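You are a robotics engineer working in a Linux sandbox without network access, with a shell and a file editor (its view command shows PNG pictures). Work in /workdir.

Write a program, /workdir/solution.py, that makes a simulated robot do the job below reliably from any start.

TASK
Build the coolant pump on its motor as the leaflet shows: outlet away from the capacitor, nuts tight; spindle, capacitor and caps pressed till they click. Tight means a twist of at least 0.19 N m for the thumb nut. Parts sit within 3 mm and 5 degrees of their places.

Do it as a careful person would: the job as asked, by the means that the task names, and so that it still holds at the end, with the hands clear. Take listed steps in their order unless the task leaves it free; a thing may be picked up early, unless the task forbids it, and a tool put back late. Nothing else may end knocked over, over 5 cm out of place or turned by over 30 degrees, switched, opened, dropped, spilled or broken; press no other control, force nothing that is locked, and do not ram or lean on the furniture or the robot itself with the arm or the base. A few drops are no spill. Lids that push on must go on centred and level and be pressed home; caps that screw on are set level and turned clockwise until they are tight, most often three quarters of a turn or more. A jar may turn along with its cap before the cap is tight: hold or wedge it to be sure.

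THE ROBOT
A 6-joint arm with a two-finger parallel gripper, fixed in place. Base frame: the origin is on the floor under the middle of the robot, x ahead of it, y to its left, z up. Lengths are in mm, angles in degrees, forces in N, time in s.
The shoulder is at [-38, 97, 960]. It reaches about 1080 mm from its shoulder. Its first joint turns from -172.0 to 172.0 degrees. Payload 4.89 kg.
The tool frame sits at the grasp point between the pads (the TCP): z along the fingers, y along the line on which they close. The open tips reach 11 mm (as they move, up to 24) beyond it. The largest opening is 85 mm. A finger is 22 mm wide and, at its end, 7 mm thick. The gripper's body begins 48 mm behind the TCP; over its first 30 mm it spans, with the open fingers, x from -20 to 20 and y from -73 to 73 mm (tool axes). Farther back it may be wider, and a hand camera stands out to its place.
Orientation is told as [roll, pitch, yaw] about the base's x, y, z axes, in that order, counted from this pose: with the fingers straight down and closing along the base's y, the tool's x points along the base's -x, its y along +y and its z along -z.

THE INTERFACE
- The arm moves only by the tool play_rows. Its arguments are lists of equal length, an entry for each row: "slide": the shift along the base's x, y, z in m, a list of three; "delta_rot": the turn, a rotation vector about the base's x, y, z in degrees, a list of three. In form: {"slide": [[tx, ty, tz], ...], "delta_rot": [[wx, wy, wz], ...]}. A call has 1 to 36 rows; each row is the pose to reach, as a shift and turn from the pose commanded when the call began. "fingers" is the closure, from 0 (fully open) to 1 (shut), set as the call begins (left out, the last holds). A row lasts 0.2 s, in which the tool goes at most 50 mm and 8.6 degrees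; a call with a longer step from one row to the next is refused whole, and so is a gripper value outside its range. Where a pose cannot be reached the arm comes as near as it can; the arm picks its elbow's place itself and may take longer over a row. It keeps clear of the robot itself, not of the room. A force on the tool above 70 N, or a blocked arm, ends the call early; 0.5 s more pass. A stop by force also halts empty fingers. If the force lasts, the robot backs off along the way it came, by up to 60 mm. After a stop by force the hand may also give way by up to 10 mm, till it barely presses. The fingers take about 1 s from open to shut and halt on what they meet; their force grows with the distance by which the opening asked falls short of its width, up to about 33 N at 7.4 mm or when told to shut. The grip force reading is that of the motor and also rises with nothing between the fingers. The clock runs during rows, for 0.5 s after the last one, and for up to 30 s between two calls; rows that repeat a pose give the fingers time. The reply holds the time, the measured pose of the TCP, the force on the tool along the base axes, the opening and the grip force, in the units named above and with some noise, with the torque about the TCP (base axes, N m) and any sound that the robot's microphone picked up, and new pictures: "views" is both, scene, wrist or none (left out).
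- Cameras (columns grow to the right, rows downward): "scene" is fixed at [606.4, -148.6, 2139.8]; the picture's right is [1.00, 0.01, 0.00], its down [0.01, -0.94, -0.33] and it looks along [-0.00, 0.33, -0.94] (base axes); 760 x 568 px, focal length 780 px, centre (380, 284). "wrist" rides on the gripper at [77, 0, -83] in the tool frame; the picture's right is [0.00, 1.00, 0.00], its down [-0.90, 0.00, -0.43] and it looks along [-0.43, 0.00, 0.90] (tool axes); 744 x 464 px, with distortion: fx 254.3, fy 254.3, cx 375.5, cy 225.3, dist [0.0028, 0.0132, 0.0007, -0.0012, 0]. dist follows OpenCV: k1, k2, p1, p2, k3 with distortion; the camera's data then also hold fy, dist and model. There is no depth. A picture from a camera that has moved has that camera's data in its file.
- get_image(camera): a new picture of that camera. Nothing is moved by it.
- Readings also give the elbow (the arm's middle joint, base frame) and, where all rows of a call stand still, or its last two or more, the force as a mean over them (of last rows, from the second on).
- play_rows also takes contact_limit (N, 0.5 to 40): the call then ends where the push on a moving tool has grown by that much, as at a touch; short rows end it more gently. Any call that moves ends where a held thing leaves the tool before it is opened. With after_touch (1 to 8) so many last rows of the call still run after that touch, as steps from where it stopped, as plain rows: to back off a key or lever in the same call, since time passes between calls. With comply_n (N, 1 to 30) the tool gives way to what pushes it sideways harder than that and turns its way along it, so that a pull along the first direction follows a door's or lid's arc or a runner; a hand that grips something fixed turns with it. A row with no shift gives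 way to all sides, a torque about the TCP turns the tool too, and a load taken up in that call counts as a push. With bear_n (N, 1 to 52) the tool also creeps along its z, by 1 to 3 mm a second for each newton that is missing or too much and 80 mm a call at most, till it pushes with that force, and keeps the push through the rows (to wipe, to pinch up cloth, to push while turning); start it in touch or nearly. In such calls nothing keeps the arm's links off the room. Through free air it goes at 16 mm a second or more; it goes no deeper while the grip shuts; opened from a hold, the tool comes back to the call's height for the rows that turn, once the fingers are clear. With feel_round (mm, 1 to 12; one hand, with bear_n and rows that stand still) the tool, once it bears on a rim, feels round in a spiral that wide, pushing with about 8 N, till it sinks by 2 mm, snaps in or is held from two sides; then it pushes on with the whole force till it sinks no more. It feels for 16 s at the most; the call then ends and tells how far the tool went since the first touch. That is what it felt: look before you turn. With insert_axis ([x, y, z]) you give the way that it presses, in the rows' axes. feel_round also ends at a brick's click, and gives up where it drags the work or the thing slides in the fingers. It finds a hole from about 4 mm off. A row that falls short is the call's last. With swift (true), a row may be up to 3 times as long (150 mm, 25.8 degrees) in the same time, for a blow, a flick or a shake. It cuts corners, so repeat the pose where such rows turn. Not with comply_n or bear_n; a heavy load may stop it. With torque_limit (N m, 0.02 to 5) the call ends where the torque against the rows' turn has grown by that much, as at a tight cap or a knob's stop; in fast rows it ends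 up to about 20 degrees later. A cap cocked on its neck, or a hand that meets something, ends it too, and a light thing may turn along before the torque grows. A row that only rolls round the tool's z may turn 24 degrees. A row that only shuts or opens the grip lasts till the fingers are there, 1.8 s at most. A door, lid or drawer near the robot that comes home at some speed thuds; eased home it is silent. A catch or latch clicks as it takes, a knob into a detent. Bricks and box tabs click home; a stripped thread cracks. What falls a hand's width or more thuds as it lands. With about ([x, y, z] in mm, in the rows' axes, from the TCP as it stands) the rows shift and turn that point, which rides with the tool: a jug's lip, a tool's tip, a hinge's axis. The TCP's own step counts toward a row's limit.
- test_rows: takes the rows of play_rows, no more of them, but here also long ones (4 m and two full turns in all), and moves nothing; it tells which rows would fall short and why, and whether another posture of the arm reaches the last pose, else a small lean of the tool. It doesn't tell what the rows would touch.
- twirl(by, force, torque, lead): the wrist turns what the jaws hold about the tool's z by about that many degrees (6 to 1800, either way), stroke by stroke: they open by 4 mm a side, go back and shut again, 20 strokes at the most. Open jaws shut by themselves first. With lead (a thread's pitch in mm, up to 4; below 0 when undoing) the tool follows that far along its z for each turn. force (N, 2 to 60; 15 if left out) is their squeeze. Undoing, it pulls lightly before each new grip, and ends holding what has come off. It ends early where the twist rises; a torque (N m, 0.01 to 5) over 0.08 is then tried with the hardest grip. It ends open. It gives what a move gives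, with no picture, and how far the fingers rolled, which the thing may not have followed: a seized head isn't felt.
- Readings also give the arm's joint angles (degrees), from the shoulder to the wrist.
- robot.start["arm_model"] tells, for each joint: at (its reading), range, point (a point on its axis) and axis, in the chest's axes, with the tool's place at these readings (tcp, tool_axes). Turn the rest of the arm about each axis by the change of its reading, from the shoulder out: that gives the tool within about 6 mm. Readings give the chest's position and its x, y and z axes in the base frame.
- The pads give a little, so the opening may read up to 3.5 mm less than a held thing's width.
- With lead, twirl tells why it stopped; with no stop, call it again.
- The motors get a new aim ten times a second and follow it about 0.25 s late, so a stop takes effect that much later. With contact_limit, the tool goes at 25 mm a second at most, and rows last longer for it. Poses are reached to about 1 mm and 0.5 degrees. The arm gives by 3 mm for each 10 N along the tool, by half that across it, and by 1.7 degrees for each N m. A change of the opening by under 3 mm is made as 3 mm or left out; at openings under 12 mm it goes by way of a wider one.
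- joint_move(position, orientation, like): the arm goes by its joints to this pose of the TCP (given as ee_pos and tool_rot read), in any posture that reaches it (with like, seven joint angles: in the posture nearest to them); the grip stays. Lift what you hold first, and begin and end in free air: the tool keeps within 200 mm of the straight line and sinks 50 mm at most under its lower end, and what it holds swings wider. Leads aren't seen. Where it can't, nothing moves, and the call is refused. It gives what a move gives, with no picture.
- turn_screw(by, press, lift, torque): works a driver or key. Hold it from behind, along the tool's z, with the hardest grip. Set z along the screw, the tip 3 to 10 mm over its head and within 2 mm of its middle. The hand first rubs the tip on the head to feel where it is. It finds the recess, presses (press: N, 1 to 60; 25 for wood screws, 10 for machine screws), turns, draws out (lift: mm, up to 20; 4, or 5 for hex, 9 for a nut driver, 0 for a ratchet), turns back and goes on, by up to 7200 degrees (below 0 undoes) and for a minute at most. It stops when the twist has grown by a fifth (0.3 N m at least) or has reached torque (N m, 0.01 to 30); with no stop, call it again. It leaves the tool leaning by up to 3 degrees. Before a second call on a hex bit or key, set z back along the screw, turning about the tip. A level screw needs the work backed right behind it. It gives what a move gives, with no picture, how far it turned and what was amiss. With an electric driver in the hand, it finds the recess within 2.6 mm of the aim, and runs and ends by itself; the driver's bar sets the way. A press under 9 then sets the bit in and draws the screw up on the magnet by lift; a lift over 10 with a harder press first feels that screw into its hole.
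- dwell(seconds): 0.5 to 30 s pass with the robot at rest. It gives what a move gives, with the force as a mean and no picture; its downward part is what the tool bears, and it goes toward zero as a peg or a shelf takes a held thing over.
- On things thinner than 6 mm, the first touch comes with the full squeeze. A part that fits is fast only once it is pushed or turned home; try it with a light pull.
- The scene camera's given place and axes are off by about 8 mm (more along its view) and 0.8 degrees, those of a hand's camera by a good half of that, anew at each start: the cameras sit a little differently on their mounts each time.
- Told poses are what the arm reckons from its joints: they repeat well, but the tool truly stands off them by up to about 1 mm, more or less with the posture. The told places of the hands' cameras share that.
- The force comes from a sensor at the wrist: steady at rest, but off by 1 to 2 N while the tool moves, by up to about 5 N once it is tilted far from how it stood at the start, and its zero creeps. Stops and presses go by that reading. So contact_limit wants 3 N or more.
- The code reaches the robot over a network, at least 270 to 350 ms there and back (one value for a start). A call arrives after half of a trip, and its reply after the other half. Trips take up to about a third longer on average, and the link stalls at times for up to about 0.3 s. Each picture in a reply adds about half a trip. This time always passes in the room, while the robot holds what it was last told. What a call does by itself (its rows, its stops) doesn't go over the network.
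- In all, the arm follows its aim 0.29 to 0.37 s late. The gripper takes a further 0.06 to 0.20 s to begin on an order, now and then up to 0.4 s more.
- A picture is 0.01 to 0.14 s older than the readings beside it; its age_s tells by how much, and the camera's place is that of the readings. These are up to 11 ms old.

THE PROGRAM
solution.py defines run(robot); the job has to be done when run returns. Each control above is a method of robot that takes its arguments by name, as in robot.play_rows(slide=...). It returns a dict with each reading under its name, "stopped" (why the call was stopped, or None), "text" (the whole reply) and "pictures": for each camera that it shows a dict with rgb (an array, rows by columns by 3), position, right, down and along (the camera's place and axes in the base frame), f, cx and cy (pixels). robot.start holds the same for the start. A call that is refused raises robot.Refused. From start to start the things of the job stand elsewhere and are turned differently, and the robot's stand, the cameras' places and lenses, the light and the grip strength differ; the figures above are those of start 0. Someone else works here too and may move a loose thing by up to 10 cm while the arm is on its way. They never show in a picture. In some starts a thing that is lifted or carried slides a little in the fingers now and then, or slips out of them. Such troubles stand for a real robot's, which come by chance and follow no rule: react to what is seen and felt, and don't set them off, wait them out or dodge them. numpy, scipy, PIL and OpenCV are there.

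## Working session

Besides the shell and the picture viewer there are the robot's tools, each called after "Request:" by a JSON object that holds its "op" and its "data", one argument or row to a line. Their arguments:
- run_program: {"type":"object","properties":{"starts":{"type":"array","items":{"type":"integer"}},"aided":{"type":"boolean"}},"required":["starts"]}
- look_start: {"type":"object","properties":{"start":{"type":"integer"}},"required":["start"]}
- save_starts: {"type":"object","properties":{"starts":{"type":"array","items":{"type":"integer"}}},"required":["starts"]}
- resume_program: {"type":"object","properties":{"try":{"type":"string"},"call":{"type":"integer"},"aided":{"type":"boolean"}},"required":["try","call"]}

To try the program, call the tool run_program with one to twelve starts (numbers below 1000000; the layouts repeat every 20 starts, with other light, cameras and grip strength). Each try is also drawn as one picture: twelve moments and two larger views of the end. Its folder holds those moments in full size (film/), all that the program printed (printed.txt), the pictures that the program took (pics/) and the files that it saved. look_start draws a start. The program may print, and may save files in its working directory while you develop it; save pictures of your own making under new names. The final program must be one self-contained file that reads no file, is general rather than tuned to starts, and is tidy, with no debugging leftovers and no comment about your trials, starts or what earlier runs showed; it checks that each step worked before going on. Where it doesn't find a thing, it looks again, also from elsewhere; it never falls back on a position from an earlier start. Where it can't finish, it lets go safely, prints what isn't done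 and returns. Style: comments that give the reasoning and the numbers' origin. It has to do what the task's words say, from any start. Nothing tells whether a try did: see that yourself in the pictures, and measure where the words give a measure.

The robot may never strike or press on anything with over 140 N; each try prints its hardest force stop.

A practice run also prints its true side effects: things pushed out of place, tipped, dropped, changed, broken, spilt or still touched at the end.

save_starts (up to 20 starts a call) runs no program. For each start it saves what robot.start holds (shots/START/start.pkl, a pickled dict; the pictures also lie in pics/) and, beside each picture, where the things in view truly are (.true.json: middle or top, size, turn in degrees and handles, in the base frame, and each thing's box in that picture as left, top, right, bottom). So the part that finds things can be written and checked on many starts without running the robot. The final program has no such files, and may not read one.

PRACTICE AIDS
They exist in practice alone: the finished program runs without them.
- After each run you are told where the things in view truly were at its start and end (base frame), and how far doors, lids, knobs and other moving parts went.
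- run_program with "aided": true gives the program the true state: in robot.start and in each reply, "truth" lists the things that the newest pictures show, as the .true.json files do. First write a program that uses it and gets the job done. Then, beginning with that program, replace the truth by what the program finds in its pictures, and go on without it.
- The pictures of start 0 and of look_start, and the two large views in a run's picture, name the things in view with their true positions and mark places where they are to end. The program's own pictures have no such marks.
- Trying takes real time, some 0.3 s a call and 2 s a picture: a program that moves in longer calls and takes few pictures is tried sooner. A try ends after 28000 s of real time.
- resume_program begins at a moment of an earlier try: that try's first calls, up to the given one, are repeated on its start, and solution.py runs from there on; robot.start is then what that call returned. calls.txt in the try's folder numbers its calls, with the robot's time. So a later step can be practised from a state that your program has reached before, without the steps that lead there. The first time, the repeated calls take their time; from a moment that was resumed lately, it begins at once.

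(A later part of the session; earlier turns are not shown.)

```bash
cd /workdir && wc -l src/*.py && cat build.py && cat src/a_head.py src/b_geom.py src/c_shapes.py
```

```text
    10 src/a_head.py
   202 src/b_geom.py
   142 src/c_shapes.py
   295 src/d_vision.py
   359 src/e_bench.py
   208 src/f_arm.py
   191 src/g_scout.py
   251 src/h_handler.py
   314 src/i_job.py
  1972 total
import glob,sys
s=''.join(open(f).read() for f in sorted(glob.glob('/workdir/src/*.py')))
open('/workdir/core.py','w').write(s)
if len(sys.argv)>1:
    extra='' if sys.argv[1]=='final' else open(sys.argv[1]).read()
    open('/workdir/solution.py','w').write((s+extra).rstrip()+'\n')
import contextlib
import functools
import itertools

import cv2
import numpy as np
from scipy import ndimage
from scipy.spatial.transform import Rotation


# ---------------------------------------------------------------------------
# Poses (4 x 4 matrices, mm) and solids
# ---------------------------------------------------------------------------

X, Y, Z = np.eye(3)


def unit(v):
    v = np.asarray(v, float)
    return v / np.maximum(np.linalg.norm(v, axis=-1, keepdims=True), 1e-12)


def norm(v):
    return float(np.linalg.norm(v))


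def pose(rotation, place):
    T = np.eye(4)
    T[:3, :3], T[:3, 3] = rotation, place
    return T


def shift(x=0.0, y=0.0, z=0.0):
    return pose(np.eye(3), (x, y, z))


def turn(vector):
    """Turn about the origin by a rotation vector in degrees."""
    return pose(cv2.Rodrigues(np.radians(np.array(vector, float)))[0], 0)


def inverse(T):
    return pose(T[:3, :3].T, -T[:3, :3].T @ T[:3, 3])


def apply(T, points):
    return np.asarray(points, float) @ T[:3, :3].T + T[:3, 3]


def turn_between(A, B):
    """Rotation vector (degrees, outer frame) that turns pose A into pose B."""
    return Rotation.from_matrix(B[:3, :3] @ A[:3, :3].T).as_rotvec(degrees=True)


def angle(a, b):
    return float(np.degrees(np.arccos(np.clip(unit(a) @ unit(b), -1, 1))))


def heading(v):
    return float(np.degrees(np.arctan2(v[1], v[0])))


def level(degrees):
    """The level unit vector of that heading."""
    return np.array([np.cos(np.radians(degrees)), np.sin(np.radians(degrees)), 0.0])


def wrap(degrees):
    return (degrees + 180.0) % 360.0 - 180.0


def lean(T):
    """Angle between a part's axis and the vertical."""
    return angle(T[:3, 2], Z)


def swing(a, b):
    """The shortest turn that takes direction a to direction b."""
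    return turn(unit(np.cross(a, b)) * angle(a, b))


def along(axis, place):
    """A pose at that place whose z is the given axis."""
    z = unit(axis)
    x = unit(np.cross(Y if abs(z[1]) < 0.9 else X, z))
    return pose(np.c_[x, np.cross(z, x), z], place)


def moved(T, vector):
    return shift(*vector) @ T


def blend(A, B, k):
    """The pose at fraction k of the straight way from A to B."""
    return pose(turn(k * turn_between(A, B))[:3, :3] @ A[:3, :3], A[:3, 3] + k * (B[:3, 3] - A[:3, 3]))


def steps_between(A, B, mm, degrees):
    """Poses on the straight way from A to B, no more than that far apart."""
    count = int(np.ceil(max(norm((B - A)[:3, 3]) / mm, norm(turn_between(A, B)) / degrees, 1)))
    return [blend(A, B, k / count) for k in range(1, count)] + [B]


def grid(*ranges):
    """All combinations of the given x, y and z values."""
    return np.stack(np.meshgrid(*ranges, indexing="ij"), -1).reshape(-1, len(ranges)).astype(float)


def span(half, step):
    return np.arange(-np.ceil(half / step), np.ceil(half / step) + 1) * step


class Ring:
    """A cylinder along z, hollow if it has a bore. drawn says which of its edges show in a picture:
    T and B the outer rim at top and bottom, t and b the bore's, S the sides."""

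    def __init__(self, radius, z0, z1, bore=0.0, at=(0.0, 0.0), drawn="TBSt"):
        self.radius, self.z0, self.z1, self.bore, self.drawn = radius, z0, z1, bore, drawn
        self.at = np.array(at, float)

    def shifted(self, x, y, z):
        return Ring(self.radius, self.z0 + z, self.z1 + z, self.bore, self.at + (x, y), self.drawn)

    def distance(self, P):
        r = np.hypot(P[:, 0] - self.at[0], P[:, 1] - self.at[1])
        dr = np.maximum(r - self.radius, self.bore - r) if self.bore else r - self.radius
        dz = np.maximum(self.z0 - P[:, 2], P[:, 2] - self.z1)
        return np.hypot(np.maximum(dr, 0), np.maximum(dz, 0)) + np.minimum(np.maximum(dr, dz), 0)

    def hides(self, P, eye, skin=0.15):
        """Which lines from the points to the eye pass through it? The skin spares its own edges."""
        d, o = eye - P, P[:, :2] - self.at
        dz = np.where(np.abs(d[:, 2]) < 1e-9, 1e-9, d[:, 2])
        ta, tb = (self.z0 + skin - P[:, 2]) / dz, (self.z1 - skin - P[:, 2]) / dz
        t0, t1 = np.maximum(np.minimum(ta, tb), 0), np.minimum(np.maximum(ta, tb), 1)
        a, b, c = (d[:, :2] ** 2).sum(1) + 1e-9, (o * d[:, :2]).sum(1), (o ** 2).sum(1)
        nearest, first, last = (a * t * t + 2 * b * t + c for t in (np.clip(-b / a, t0, t1), t0, t1))
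        inside = np.maximum(first, last) < (self.bore + skin) ** 2
        return (t0 < t1) & (nearest < (self.radius - skin) ** 2) & ~inside

    def circle(self, radius, z, count):
        a = (np.arange(count) + 0.5) * 2 * np.pi / count
        c, s = np.cos(a), np.sin(a)
        return np.c_[self.at[0] + radius * c, self.at[1] + radius * s, np.full(count, z)], np.c_[-s, c, 0 * a]

    def edges(self, eye, pitch):
        """Points on its edges as seen from the eye, with their tangents."""
        rims = {"T": (self.radius, self.z1), "B": (self.radius, self.z0),
                "t": (self.bore, self.z1), "b": (self.bore, self.z0)}
        out = [self.circle(r, z, max(12, int(2 * np.pi * r / pitch)))
               for key, (r, z) in rims.items() if key in self.drawn and r]
        e = eye[:2] - self.at
        if "S" in self.drawn and norm(e) > self.radius * 1.2:
            count = max(1, int((self.z1 - self.z0) / pitch))
            z = self.z0 + (np.arange(count) + 0.5) / count * (self.z1 - self.z0)
            for side in (-1, 1):
                a = np.arctan2(e[1], e[0]) + side * np.arccos(self.radius / norm(e))
                xy = self.at + self.radius * np.array([np.cos(a), np.sin(a)])
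                out.append((np.c_[np.tile(xy, (count, 1)), z], np.tile(Z, (count, 1))))
        return out

    def corners(self):
        return np.vstack([self.circle(self.radius, z, 20)[0] for z in (self.z0, self.z1)])


class Box:
    """A box along the axes. If drawn, the four edges of its top show in a picture."""

    def __init__(self, low, high, drawn=False):
        self.low, self.high, self.drawn = np.minimum(low, high) * 1.0, np.maximum(low, high) * 1.0, drawn

    def shifted(self, x, y, z):
        return Box(self.low + (x, y, z), self.high + (x, y, z), self.drawn)

    def distance(self, P):
        d = np.maximum(self.low - P, P - self.high)
        return np.linalg.norm(np.maximum(d, 0), axis=1) + np.minimum(d.max(1), 0)

    def hides(self, P, eye, skin=0.15):
        d = eye - P
        d = np.where(np.abs(d) < 1e-9, 1e-9, d)
        ta, tb = (self.low + skin - P) / d, (self.high - skin - P) / d
        return np.maximum(np.minimum(ta, tb).max(1), 0) < np.minimum(np.maximum(ta, tb).min(1), 1)

    def edges(self, eye, pitch):
        top = self.corners()[[1, 3, 7, 5]]
        out = []
        for a, b in zip(top, np.roll(top, 1, 0)) if self.drawn else ():
            count = max(1, int(norm(b - a) / pitch / 2))
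            out.append((a + np.outer((np.arange(count) + 0.5) / count, b - a), np.tile(unit(b - a), (count, 1))))
        return out

    def corners(self):
        return grid(*zip(self.low, self.high))

    def skin(self, pitch):
        """Points all over its faces."""
        P = grid(*(np.linspace(a, b, int(np.ceil((b - a) / pitch)) + 1) for a, b in zip(self.low, self.high)))
        return P[self.distance(P) > -1e-6]


def distance_to(solids, T, P):
    """Distance of each point from the solids, which stand at pose T."""
    local = apply(inverse(T), P)
    return np.min([s.distance(local) for s in solids], 0)


def hidden_by(solids, T, P, eye):
    local, eye = apply(inverse(T), P), apply(inverse(T), eye)
    return np.any([s.hides(local, eye) for s in solids], 0)


# ---------------------------------------------------------------------------
# The shapes of things, measured from close pictures (mm; origin at the middle of the foot, z up)
# ---------------------------------------------------------------------------

BENCH = 740.0        # nominal height of the bench; the motor's pictures refine it
BOARD = 10.0         # thickness of the two parts boards
FLANGE = 104.0       # the motor's flange, over the bench
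STUD_TOP = 153.0
STUDS = [(35.36 * a, 35.36 * b) for a, b in ((1, 1), (-1, -1), (1, -1), (-1, 1))]   # crosswise, on a 100 mm circle
SOCKET_X = -90.0     # the capacitor's socket, from the motor's axis; the outlet is to point the other way
SOCKET_TOP = 94.0
OUTLET_X = 70.0      # the casing's outlet, from its axis
LUG_TOP = 40.0
PORT_TOP = 73.0


MAT, GREY, DARK, YELLOW, RED = range(5)      # classes of colour


class Shape:
    """A kind of thing. A part is taken by the width grip, between the two heights of one of its bands; from straight
    above, the fingertips go down to the height tips. A ring that is pinched by its wall has that wall at offset."""

    def __init__(self, name, solids, colours=(), grip=0.0, bands=(), tips=0.0, offset=0.0, is_round=True):
        self.name, self.solids, self.colours, self.is_round = name, solids, colours, is_round
        self.grip, self.bands, self.tips, self.offset = grip, bands, tips, offset
        self.hull = np.vstack([s.corners() for s in solids])
        self.height = self.hull[:, 2].max()
        self.middle = np.array([0, 0, self.height / 2])
        self.radius = np.linalg.norm(self.hull - self.middle, axis=1).max()
        self.pitch = float(np.clip(self.radius / 14, 1.0, 6.0))      # spacing of the points along its edges

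    def core(self):
        """Points all through it, and their distances from its skin (below 0 inside)."""
        low, high = self.hull.min(0), self.hull.max(0)
        P = np.vstack([self.hull, (low + high) / 2 + grid(*(span(half, self.pitch) for half in (high - low) / 2))])
        depth = distance_to(self.solids, np.eye(4), P)
        return P[depth < 1], depth[depth < 1]


CAN = Shape("magnet can", [Ring(17.7, 0, 30, 16, drawn="BS"), Ring(16, 0, 2, drawn=""), Ring(29, 30, 36, 15.9),
                           Ring(25.2, 36, 39.8, 22.1, drawn="Tt"), Ring(9.2, 2, 7.5, 4.8, drawn="Tt")],
            [YELLOW], grip=58, bands=[(30, 36)], tips=31.0)
SPINDLE = Shape("spindle", [Ring(3, 0, 6, drawn="BS"), Ring(5.5, 6, 9), Ring(3, 9, 56.5, drawn="TS")],
                [GREY], grip=6, bands=[(46, 56), (26, 36), (10, 20)], tips=42.0)
WASHER = Shape("thrust washer", [Ring(9, 0, 3, 3.8)], [RED], grip=18, bands=[(0, 3)], tips=-0.5)
IMPELLER = Shape("impeller", [Ring(14.5, 0, 27, 3, drawn="BSb"), Ring(21.1, 27, 29, 3, drawn="B"),
                              Ring(8.6, 29, 36.3, 3, drawn="Tt")], [GREY, DARK], grip=42, bands=[(27, 33)], tips=26.5)
SEAL = Shape("seal", [Ring(29, 1.2, 2.3, 25.4, drawn="Tt")], [RED], grip=5.6, bands=[(0, 3.5)], tips=-1.5, offset=26.3)
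OUTLET = [Box((36, -8, 12), (OUTLET_X, 8, 28)), Ring(10.3, 12.5, PORT_TOP, at=(OUTLET_X, 0))]
CASING = Shape("casing", [Ring(37, 0, 38), Ring(10.3, 38, PORT_TOP, drawn="TS")] + OUTLET
               + [Ring(9.4, 0, LUG_TOP, 3.35, at) for at in STUDS],
               [DARK], grip=20.6, bands=[(52, 73)], tips=46.0, is_round=False)
NUT = Shape("thumb nut", [Ring(12.5, 5.3, 15, 2.85), Ring(6.7, 0, 5.3, 2.85, drawn="BSb")],
            [YELLOW], grip=25, bands=[(5.3, 15)], tips=6.0)
CAP = Shape("port cap", [Ring(14, 0, 13.5, 11, drawn="BSb"), Ring(14, 13.5, 15.7, drawn="TS")],
            [YELLOW], grip=28, bands=[(0, 15.7)], tips=3.0)
# The black band lies nearer to the capacitor's top, as the leaflet draws it.
CAPACITOR = Shape("capacitor", [Ring(12.4, 0.6, 28.3, drawn="BS"), Ring(12.4, 28.3, 40, drawn="TBS"),
                                Ring(12.4, 40, 57.2, drawn="TS")], [GREY, DARK], grip=25, tips=36.0,
                  bands=[(32, 52), (18, 38), (3, 20)])

MOTOR = Shape("motor", [Ring(60, 94, FLANGE, 20.2, drawn="TBt"), Ring(41, 8, 93.5, 18.8, drawn="t"),
                        Box((-105, -74.7, 0), (75, 74.7, 8), True), Box((-110, -22, 40), (-40, 22, 76.2), True),
                        Ring(17, 76.2, SOCKET_TOP, 14, (SOCKET_X, 0), "Tt")]
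              + [Ring(2.8, FLANGE, STUD_TOP, at=at, drawn="S") for at in STUDS], is_round=False)

# The board with the small parts: two cups, the seal's bridge, a pin and three posts.
WASHER_POSTS, SPINDLE_POST, SEAL_BRIDGE = [(60, -75), (0, -75)], (60, -15), (-45, 60)
KIT_BOARD = Shape("parts board", [Box((-100, -110, 0), (100, 110, BOARD), True), Ring(22, BOARD, 42, 18.5, (50, 60)),
                                  Ring(16.5, BOARD, 20, 13.3, (-65, -50)), Ring(2.5, BOARD, 20, at=(-5, -10), drawn=""),
                                  Box((-82, 52, BOARD), (-8, 68, 20), True), Ring(11.5, 20, 24, at=SEAL_BRIDGE, drawn="T")]
                  + [Ring(6.5, BOARD, 19.5, 3.3 * (at is SPINDLE_POST), at, "") for at in WASHER_POSTS + [SPINDLE_POST]],
                  is_round=False)
STOCK = ([(WASHER, (*at, 19.7)) for at in WASHER_POSTS]
         + [(SPINDLE, (*SPINDLE_POST, 13.8)), (SEAL, (*SEAL_BRIDGE, 20))])
BARE_BOARD = Shape("second board", [Box((-110, -120, 0), (110, 120, BOARD), True)], is_round=False)
# The leaflet is an A3 sheet that leans back by 28 degrees; steps of 30 mm stand for the slope.
LEAFLET = Shape("leaflet", [Box((-225, z * np.tan(np.radians(28)), z), (225, 195, z + 30)) for z in range(0, 270, 30)]
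                + [Box((-212, -0.5, -1), (212, 0.5, 0.5), True)],
                is_round=False)


PALM = Box((-20, -73, -110), (20, 73, -48))


def fingertip(width):
    """How far the tips reach beyond the TCP: the fingers swing on 57.5 mm links, from 11 mm when open to 24."""
    return 11.0 + np.sqrt(57.5 ** 2 - (width / 2 - 5.5) ** 2) - 44.0


def fingers(width):
    """Pad, back and knuckle of both fingers, in the tool frame."""
    tip, w = fingertip(width), width / 2
    return [box for s in (-1, 1) for box in (Box((-11, s * w, tip - 38), (11, s * (w + 7.5), tip)),
                                             Box((-8, s * w, tip - 38), (8, s * (w + 14), tip - 7)),
                                             Box((-19, s * w, tip - 64), (19, s * (w + 34), tip - 37)))]


@functools.lru_cache(maxsize=None)
def hand_points(width):
    """Points over the hand, and the room to leave round each: none at the pads, more on the rougher outline."""
    side = 64 + width / 8
    body = [Box((-20, -side, -110), (20, side, -48)),
            Box((62, -16, -135), (99, 16, -76)),          # the camera with its bracket
            Box((-57, -19, -125), (-30, 19, -88))]        # the box across from it
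    boxes = zip(fingers(width) + body, (3.5, 6, 7) * 2 + (8,) * 3, (0, 1, 3) * 2 + (4,) * 3)
    points = [(box.skin(pitch), room) for box, pitch, room in boxes]
    return np.vstack([p for p, _ in points]), np.concatenate([np.full(len(p), room) for p, room in points])


class Thing:
    """A shape at a pose. doubt (mm) is how far off that pose may be, and is kept clear round it."""

    def __init__(self, shape, T, doubt=0.0, stock=False):
        self.shape, self.pose, self.doubt = shape, T, doubt
        self.share = self.evidence = 0.0        # how well it fitted the pictures
        self.stock = stock                      # whether it stands in its place on the parts board

    @property
    def middle(self):
        return apply(self.pose, self.shape.middle)

    @property
    def sure(self):
        """True fits gather 3 to 20 times the part's radius as evidence; chance fits hardly reach 2.5 times."""
        return self.evidence > 2.5 * self.shape.radius

    def distance(self, P):
        return distance_to(self.shape.solids, self.pose, P) - self.doubt

    def hides(self, P, eye):
        return hidden_by(self.shape.solids, self.pose, P, eye)

    def may_hide(self, centre, radius, eye):
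        """A quick test by bounding balls: can it be in the way to anything in that ball?"""
        way = eye - centre
        nearest = centre + way * np.clip((self.middle - centre) @ way / (way @ way), 0, 1)
        return norm(nearest - self.middle) < self.shape.radius + radius
```

```bash
cd /workdir && cat src/d_vision.py
```

```text
# ---------------------------------------------------------------------------
# Pictures and the fitting of shapes to them
# ---------------------------------------------------------------------------

# The wrist camera's nominal pose in the tool frame (x right, y down, z along its view).
NOMINAL_MOUNT = shift(77, 0, -83) @ turn(-25.5 * Y) @ turn(90 * Z)
MAT_COLOUR = np.array([83.5, 100.0, 75.5])      # the bench's mat, when the boards look neutral grey
PLAIN_EDGE = 0.12                               # change of brightness per pixel at which an edge counts half


class Lens:
    """The wrist camera. Its mount is some 5 mm off the told one, so all views share one that is refined."""

    def __init__(self, picture):
        self.matrix = np.array([[picture["f"], 0, picture["cx"] - 0.5],
                                [0, picture.get("fy", picture["f"]), picture["cy"] - 0.5], [0, 0, 1]])
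        self.size = picture["rgb"].shape[1::-1]
        self.straight = cv2.initUndistortRectifyMap(self.matrix, np.array(picture.get("dist", np.zeros(5)), float),
                                                    None, self.matrix, self.size, cv2.CV_32FC1)
        self.frame = grown(cv2.remap(np.ones(self.size[::-1], np.uint8), *self.straight, cv2.INTER_NEAREST), -4)
        self.mount = NOMINAL_MOUNT.copy()
        self.gains = np.ones(3, np.float32)

    def balance(self, views):
        """Take the colour cast out by the green mat, which is the commonest greenish colour."""
        rgb = np.vstack([view.image[::4, ::4].reshape(-1, 3) for view in views]) + 2
        green = np.log(rgb[:, 1] ** 2 / (rgb[:, 0] * rgb[:, 2]))
        counts, bins = np.histogram(green, np.arange(0.18, 1.0, 0.02))
        commonest = bins[np.argmax(ndimage.gaussian_filter1d(counts * 1.0, 2))] + 0.01
        self.gains = (MAT_COLOUR / np.median(rgb[np.abs(green - commonest) < 0.06], 0)).astype(np.float32)


def sample(image, pixels):
    """The image's values at an (n, m, 2) array of pixels."""
    pixels = np.asarray(pixels, np.float32)
    return cv2.remap(image, pixels[..., 0], pixels[..., 1], cv2.INTER_LINEAR, borderMode=cv2.BORDER_REPLICATE)


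def grown(mask, pixels):
    """The mask widened by so many pixels, or narrowed if that is below 0."""
    disc = cv2.getStructuringElement(cv2.MORPH_ELLIPSE, (2 * abs(pixels) + 1,) * 2)
    return (cv2.dilate if pixels > 0 else cv2.erode)(mask.astype(np.uint8), disc, borderValue=0) > 0


def filled(size, pixels):
    """The mask of the pixels' convex hull."""
    mask = np.zeros(size, np.uint8)
    if len(pixels):
        cv2.fillConvexPoly(mask, cv2.convexHull(np.clip(pixels, -3e4, 3e4).round().astype(np.int32)), 1)
    return mask > 0


def oriented_edges(image):
    """For eight directions, how near each pixel is to a plain edge across that direction (0 to 1)."""
    gx, gy = (cv2.Sobel(image, -1, *order, scale=1 / 8) for order in ((1, 0), (0, 1)))
    xx, xy, yy = (cv2.transform(product, np.ones((1, 3))) for product in (gx * gx, gx * gy, gy * gy))
    square = xx + yy + 1e-6
    contrast = square / (cv2.transform(image, np.ones((1, 3)) / 3) + 25) ** 2
    strength = contrast / (contrast + PLAIN_EDGE ** 2)
    maps = []
    for a in np.arange(8) * np.pi / 8:
        c, s = float(np.cos(a)), float(np.sin(a))
        across = xx * c * c + 2 * xy * c * s + yy * s * s
        before, after = (cv2.warpAffine(across, np.array([[1, 0, k * c], [0, 1, k * s]]), across.shape[::-1])
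                         for k in (-1, 1))
        ridge = strength * np.square(np.square(across / square)) * (across >= np.maximum(before, after))
        maps.append(cv2.GaussianBlur(cv2.dilate(ridge, np.ones((3, 3))), (0, 0), 0.9))
    return np.minimum(np.array(maps) * 1.1, 1)


def direction_bins(normals):
    return np.rint(np.arctan2(normals[:, 1], normals[:, 0]) / np.pi * 8).astype(int) % 8


class View:
    """One wrist picture, freed of its distortion, with the pose of the tool that took it."""

    def __init__(self, reply, lens):
        picture = reply["pictures"]["wrist"]
        self.lens, self.hand = lens, fingers(float(reply["gripper_width"])) + [PALM]
        self.held = None        # the part in the hand, where it hides things
        # The picture's axes are told more finely than tool_rot is.
        axes = Rotation.from_matrix(np.c_[picture["right"], picture["down"], picture["along"]]).as_matrix()
        self.tool = pose(axes @ NOMINAL_MOUNT[:3, :3].T, reply["ee_pos"])
        smooth = cv2.GaussianBlur(picture["rgb"].astype(np.float32), (0, 0), 0.7)
        self.image = cv2.remap(smooth, *lens.straight, cv2.INTER_CUBIC, borderMode=cv2.BORDER_REPLICATE).clip(0, 255)

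    @property
    def camera(self):
        return self.tool @ self.lens.mount

    @property
    def eye(self):
        return self.camera[:3, 3]

    def project(self, P):
        P = apply(inverse(self.camera), P) @ self.lens.matrix.T
        return P[..., :2] / np.maximum(P[..., 2:], 1.0)

    def shows(self, P):
        """Which points lie in the picture and not behind the hand?"""
        u, v = self.project(P).clip(0, np.array(self.lens.size) - 1).astype(int).T
        shown = self.lens.frame[v, u] & ~hidden_by(self.hand, self.tool, P, self.eye)
        return shown & ~self.held.hides(P, self.eye) if self.held else shown

    def outline(self, solids, T):
        """The pixels that the solids cover."""
        mask = np.zeros(self.lens.frame.shape, bool)
        for solid in solids:
            P = apply(T, solid.corners())
            if apply(inverse(self.camera), P)[:, 2].max() > 0:
                mask |= filled(mask.shape, self.project(P))
        return mask

    def free(self, others=()):
        """The pixels in which neither the hand nor one of the other things is seen."""
        mask = self.lens.frame & ~grown(self.outline(self.hand, self.tool), 12)
        for other in [*others, *filter(None, [self.held])]:
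            mask &= ~grown(self.outline(other.shape.solids, other.pose), 3)
        return mask

    def edge_maps(self):
        return (oriented_edges(self.image) * 255).astype(np.uint8)

    def colours(self):
        """The class of each pixel. As logarithms, red over green and green over blue are -0.16 and 0.25 on the mat,
        0 and 0 on grey, 0.2 and 0.4 or more on brass and yellow, 0.5 or more and 0.15 to 0.6 on the red parts. The 12
        that is added keeps the grain of black things from counting as colour."""
        rgb = cv2.GaussianBlur(self.image, (0, 0), 0.8) * self.lens.gains
        r, g, b = np.moveaxis(np.log(rgb + 12), 2, 0)
        classes = np.where(rgb[..., 1] < 50, DARK, GREY).astype(np.uint8)
        classes[(r - g < -0.07) & (g - b > 0.11) & (rgb[..., 1] > 28)] = MAT
        classes[(r - b > 0.27) & (r - g > 0.03) & (rgb[..., 0] > 35)] = YELLOW
        classes[(r - g > np.clip(1.3 * (g - b), 0.27, 0.42)) & (rgb[..., 0] > 24)] = RED
        return classes


class Plan:
    """A square of the bench seen from above, in cells; its rows run along y."""

    def __init__(self, centre, half, cell):
        self.cell, self.count = cell, 2 * int(np.ceil(half / cell)) + 1
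        self.corner = np.array(centre[:2], float) - cell * (self.count // 2)
        self.xy = self.corner + cell * np.moveaxis(np.mgrid[:self.count, :self.count][::-1], 0, 2)

    def lay(self, view, image, z):
        """A picture of that view, laid on the level plane at that height."""
        plane = np.array([[self.cell, 0, self.corner[0]], [0, self.cell, self.corner[1]], [0, 0, z], [0, 0, 1]])
        homography = view.lens.matrix @ inverse(view.camera)[:3] @ plane
        return cv2.warpPerspective(image.astype(np.float32), homography, (self.count,) * 2,
                                   flags=cv2.INTER_LINEAR | cv2.WARP_INVERSE_MAP)

    def weight(self, view, mask, z):
        """How much the view tells of each cell: nothing off the mask or lower than 30 degrees over the plane."""
        steep = (view.eye[2] - z) / np.hypot(np.linalg.norm(self.xy - view.eye[:2], axis=2), view.eye[2] - z)
        ahead = (self.xy - view.eye[:2]) @ view.camera[:2, 2] + (z - view.eye[2]) * view.camera[2, 2] > 0
        return ((self.lay(view, mask, z) > 0.99) * ahead * (steep > 0.5) * steep ** 3).astype(np.float32)


def visible_edges(solids, T, view, pitch, others=()):
    """Points on the edges of the solids that the view shows (their own frame), and the normals in the picture."""
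    eye = apply(inverse(T), view.eye)
    pieces = [piece for s in solids for piece in s.edges(eye, pitch)]
    P, tangent = np.vstack([p for p, _ in pieces]), np.vstack([t for _, t in pieces])
    world = apply(T, P)
    keep = view.shows(world) & ~hidden_by(solids, T, world, view.eye)
    for other in others:
        if other.may_hide(T[:3, 3], np.linalg.norm(P, axis=1).max(), view.eye):
            keep &= ~other.hides(world, view.eye)
    P, tangent = P[keep], tangent[keep]
    way = unit(view.project(apply(T, P + 0.1 * tangent)) - view.project(apply(T, P)))
    return P, way[:, ::-1] * (1, -1)


def find_edges(view, pixels, normals, reach):
    """Along each normal, the offset of the likeliest edge within reach (pixels) and its strength (0 to 1)."""
    steps = np.arange(-np.ceil(reach * 2) - 2, np.ceil(reach * 2) + 3) * 0.5
    line = pixels[:, None] + steps[None, :, None] * normals[:, None]
    aside = (normals[:, ::-1] * (1, -1))[:, None]
    colour = sum(sample(view.image, line + k * aside) for k in (-1, 0, 1)) / 3
    slope = np.linalg.norm(colour[:, 2:] - colour[:, :-2], axis=2)
    # Contrast counts against brightness, so that edges on black parts count too; it saturates at a plain edge.
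    contrast = slope[:, 1:-1] / (colour[:, 2:-2].mean(2) + 25)
    peak = (slope[:, 1:-1] >= slope[:, :-2]) & (slope[:, 1:-1] > slope[:, 2:])
    strength = peak * contrast ** 2 / (contrast ** 2 + PLAIN_EDGE ** 2)
    best = np.argmax(strength * np.exp(-0.5 * (steps[2:-2] / (0.7 * reach)) ** 2), axis=1)
    rows = np.arange(len(best))
    before, at, after = (slope[rows, best + k] for k in (0, 1, 2))
    fine = np.clip(0.5 * (before - after) / np.minimum(before - 2 * at + after, -1e-6), -0.5, 0.5)
    return steps[best + 2] + 0.5 * fine, strength[rows, best]


def match(shape, T, views, others=()):
    """How well the shape's edges lie on edges of the pictures: the share that does, and the evidence (mm of edge
    found, less 0.4 of all that should show), which also tells a richer true pose from a plainer false one."""
    found = []
    for view in views:
        P, normals = visible_edges(shape.solids, T, view, shape.pitch, others)
        if len(P):
            offset, strength = find_edges(view, view.project(apply(T, P)), normals, 1.5)
            found.append(strength * np.exp(-0.5 * (offset / 0.8) ** 2))
    if sum(map(len, found)) < 8:
        return 0.0, -np.inf
    found = np.concatenate(found)
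    due = 0.3 if shape is CAN else 0.4      # the can's inner rims are faint
    return float(found.mean()), float((found - due).sum() * shape.pitch)


def refine(shape, T, views, spread, reaches=(4, 3, 2, 1.5, 1.5), frame=np.eye(3), others=(), calibrate=False):
    """Draw the shape's edges onto those of the pictures. spread tells how far the pose may be off: three shifts (mm)
    and three turns (degrees) along the axes of frame. With calibrate, the camera's mount is fitted as well."""
    spread = np.r_[np.maximum(spread, 1e-3), (5, 5, 5, 1, 1, 1) if calibrate else ()]
    total = np.zeros(len(spread))
    for reach in reaches:
        middle = apply(T, shape.middle)
        rows, offsets, strengths = [np.zeros((0, len(spread)))], [[]], [[]]
        for view in views:
            P, normals = visible_edges(shape.solids, T, view, shape.pitch, others)
            if not len(P):
                continue
            world = apply(T, P)
            pixels = view.project(world)
            offset, strength = find_edges(view, pixels, normals, reach)
            # Pixels along the normal for each mm that a point moves.
            gain = np.stack([((view.project(world + 0.01 * a) - pixels) * normals).sum(1) * 100 for a in (X, Y, Z)], 1)
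            row = [gain @ frame, np.radians(np.cross(world - middle, gain)) @ frame]
            if calibrate:
                axes = view.camera[:3, :3]
                row += [-gain @ axes, -np.radians(np.cross(world - view.eye, gain)) @ axes]
            rows.append(np.hstack(row))
            offsets.append(offset)
            strengths.append(strength)
        J, offset, strength = np.vstack(rows), np.concatenate(offsets), np.concatenate(strengths)
        step = np.zeros(len(spread))
        for _ in range(3):
            weight = strength / (1 + ((offset - J @ step) / (0.35 * reach)) ** 2)
            step = np.linalg.solve(J.T @ (J * weight[:, None]) + np.diag(spread ** -2),
                                   J.T @ (weight * offset) - total * spread ** -2)
        total += step
        T = shift(*(middle + frame @ step[:3])) @ turn(frame @ step[3:6]) @ shift(*-middle) @ T
        if calibrate:
            views[0].lens.mount = views[0].lens.mount @ shift(*step[6:9]) @ turn(step[9:])
    return T


def search(shape, poses, shifts, views, others=()):
    """For each pose, the shift at which its edges fit best. Gives (evidence, pose) pairs, the best first."""
    results = []
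    for T in poses:
        middle, score = apply(T, shape.middle), np.zeros(len(shifts))
        for view in views:
            P, normals = visible_edges(shape.solids, T, view, 2 * shape.pitch, others)
            maps = view.edge_maps
            # Small shifts move the whole outline alike.
            slid = (view.project(middle + shifts) - view.project(middle))[:, None] + view.project(apply(T, P))
            u, v = (np.clip(np.rint(slid[..., k]).astype(int), 0, maps.shape[2 - k] - 1) for k in (0, 1))
            score += maps[direction_bins(normals), v, u].sum(1) / 255 - 0.3 * len(P)
        results.append((score.max(), moved(T, shifts[score.argmax()])))
    return sorted(results, key=lambda r: -r[0])


def sweep(shape, views, masks, centre, half, yaws):
    """Look for a large thing that stands on the bench anywhere in a square. Its level rims are sought among the
    edges of the pictures, laid on the planes of those rims. Gives (evidence, pose) for each yaw, the best first."""
    cell = 4.0
    pieces = [piece for solid in shape.solids for piece in solid.edges(1e5 * Z, 4.0)]
    P, tangent = np.vstack([p for p, _ in pieces]), np.vstack([t for _, t in pieces])
    keep = (tangent[:, 2] == 0) & ~hidden_by(shape.solids, np.eye(4), P, 1e5 * Z)
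    P, tangent = P[keep], tangent[keep]
    border = int(np.linalg.norm(P[:, :2], axis=1).max() / cell) + 2
    plan = Plan(centre, half + border * cell, cell)
    planes = {}
    for z in [z for z in set(P[:, 2]) if np.mean(P[:, 2] == z) > 0.08]:
        edges, weights = 0, 0.05
        for view, mask in zip(views, masks):
            weight = plan.weight(view, mask, BENCH + z)
            if weight.any():
                smooth = cv2.GaussianBlur(view.image, (0, 0), 400 / (view.eye[2] - BENCH - z))
                edges = edges + (oriented_edges(plan.lay(view, smooth, BENCH + z)) - 0.3) * weight
                weights = weights + weight
        planes[z] = edges / weights + np.zeros((8, plan.count, plan.count), np.float32)
    results, inner = [], plan.count - 2 * border
    for yaw in yaws:
        R, score = turn(yaw * Z), np.zeros((inner, inner), np.float32)
        cells = np.rint(apply(R, P)[:, :2] / cell).astype(int) + border
        for (i, j), z, k in zip(cells, P[:, 2], direction_bins(np.cross(apply(R, tangent), Z))):
            if z in planes:
                score += planes[z][k, j:j + inner, i:i + inner]
        j, i = np.unravel_index(score.argmax(), score.shape)
        results.append((score[j, i], shift(*plan.xy[j + border, i + border], BENCH) @ R))
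    return sorted(results, key=lambda r: -r[0])
```

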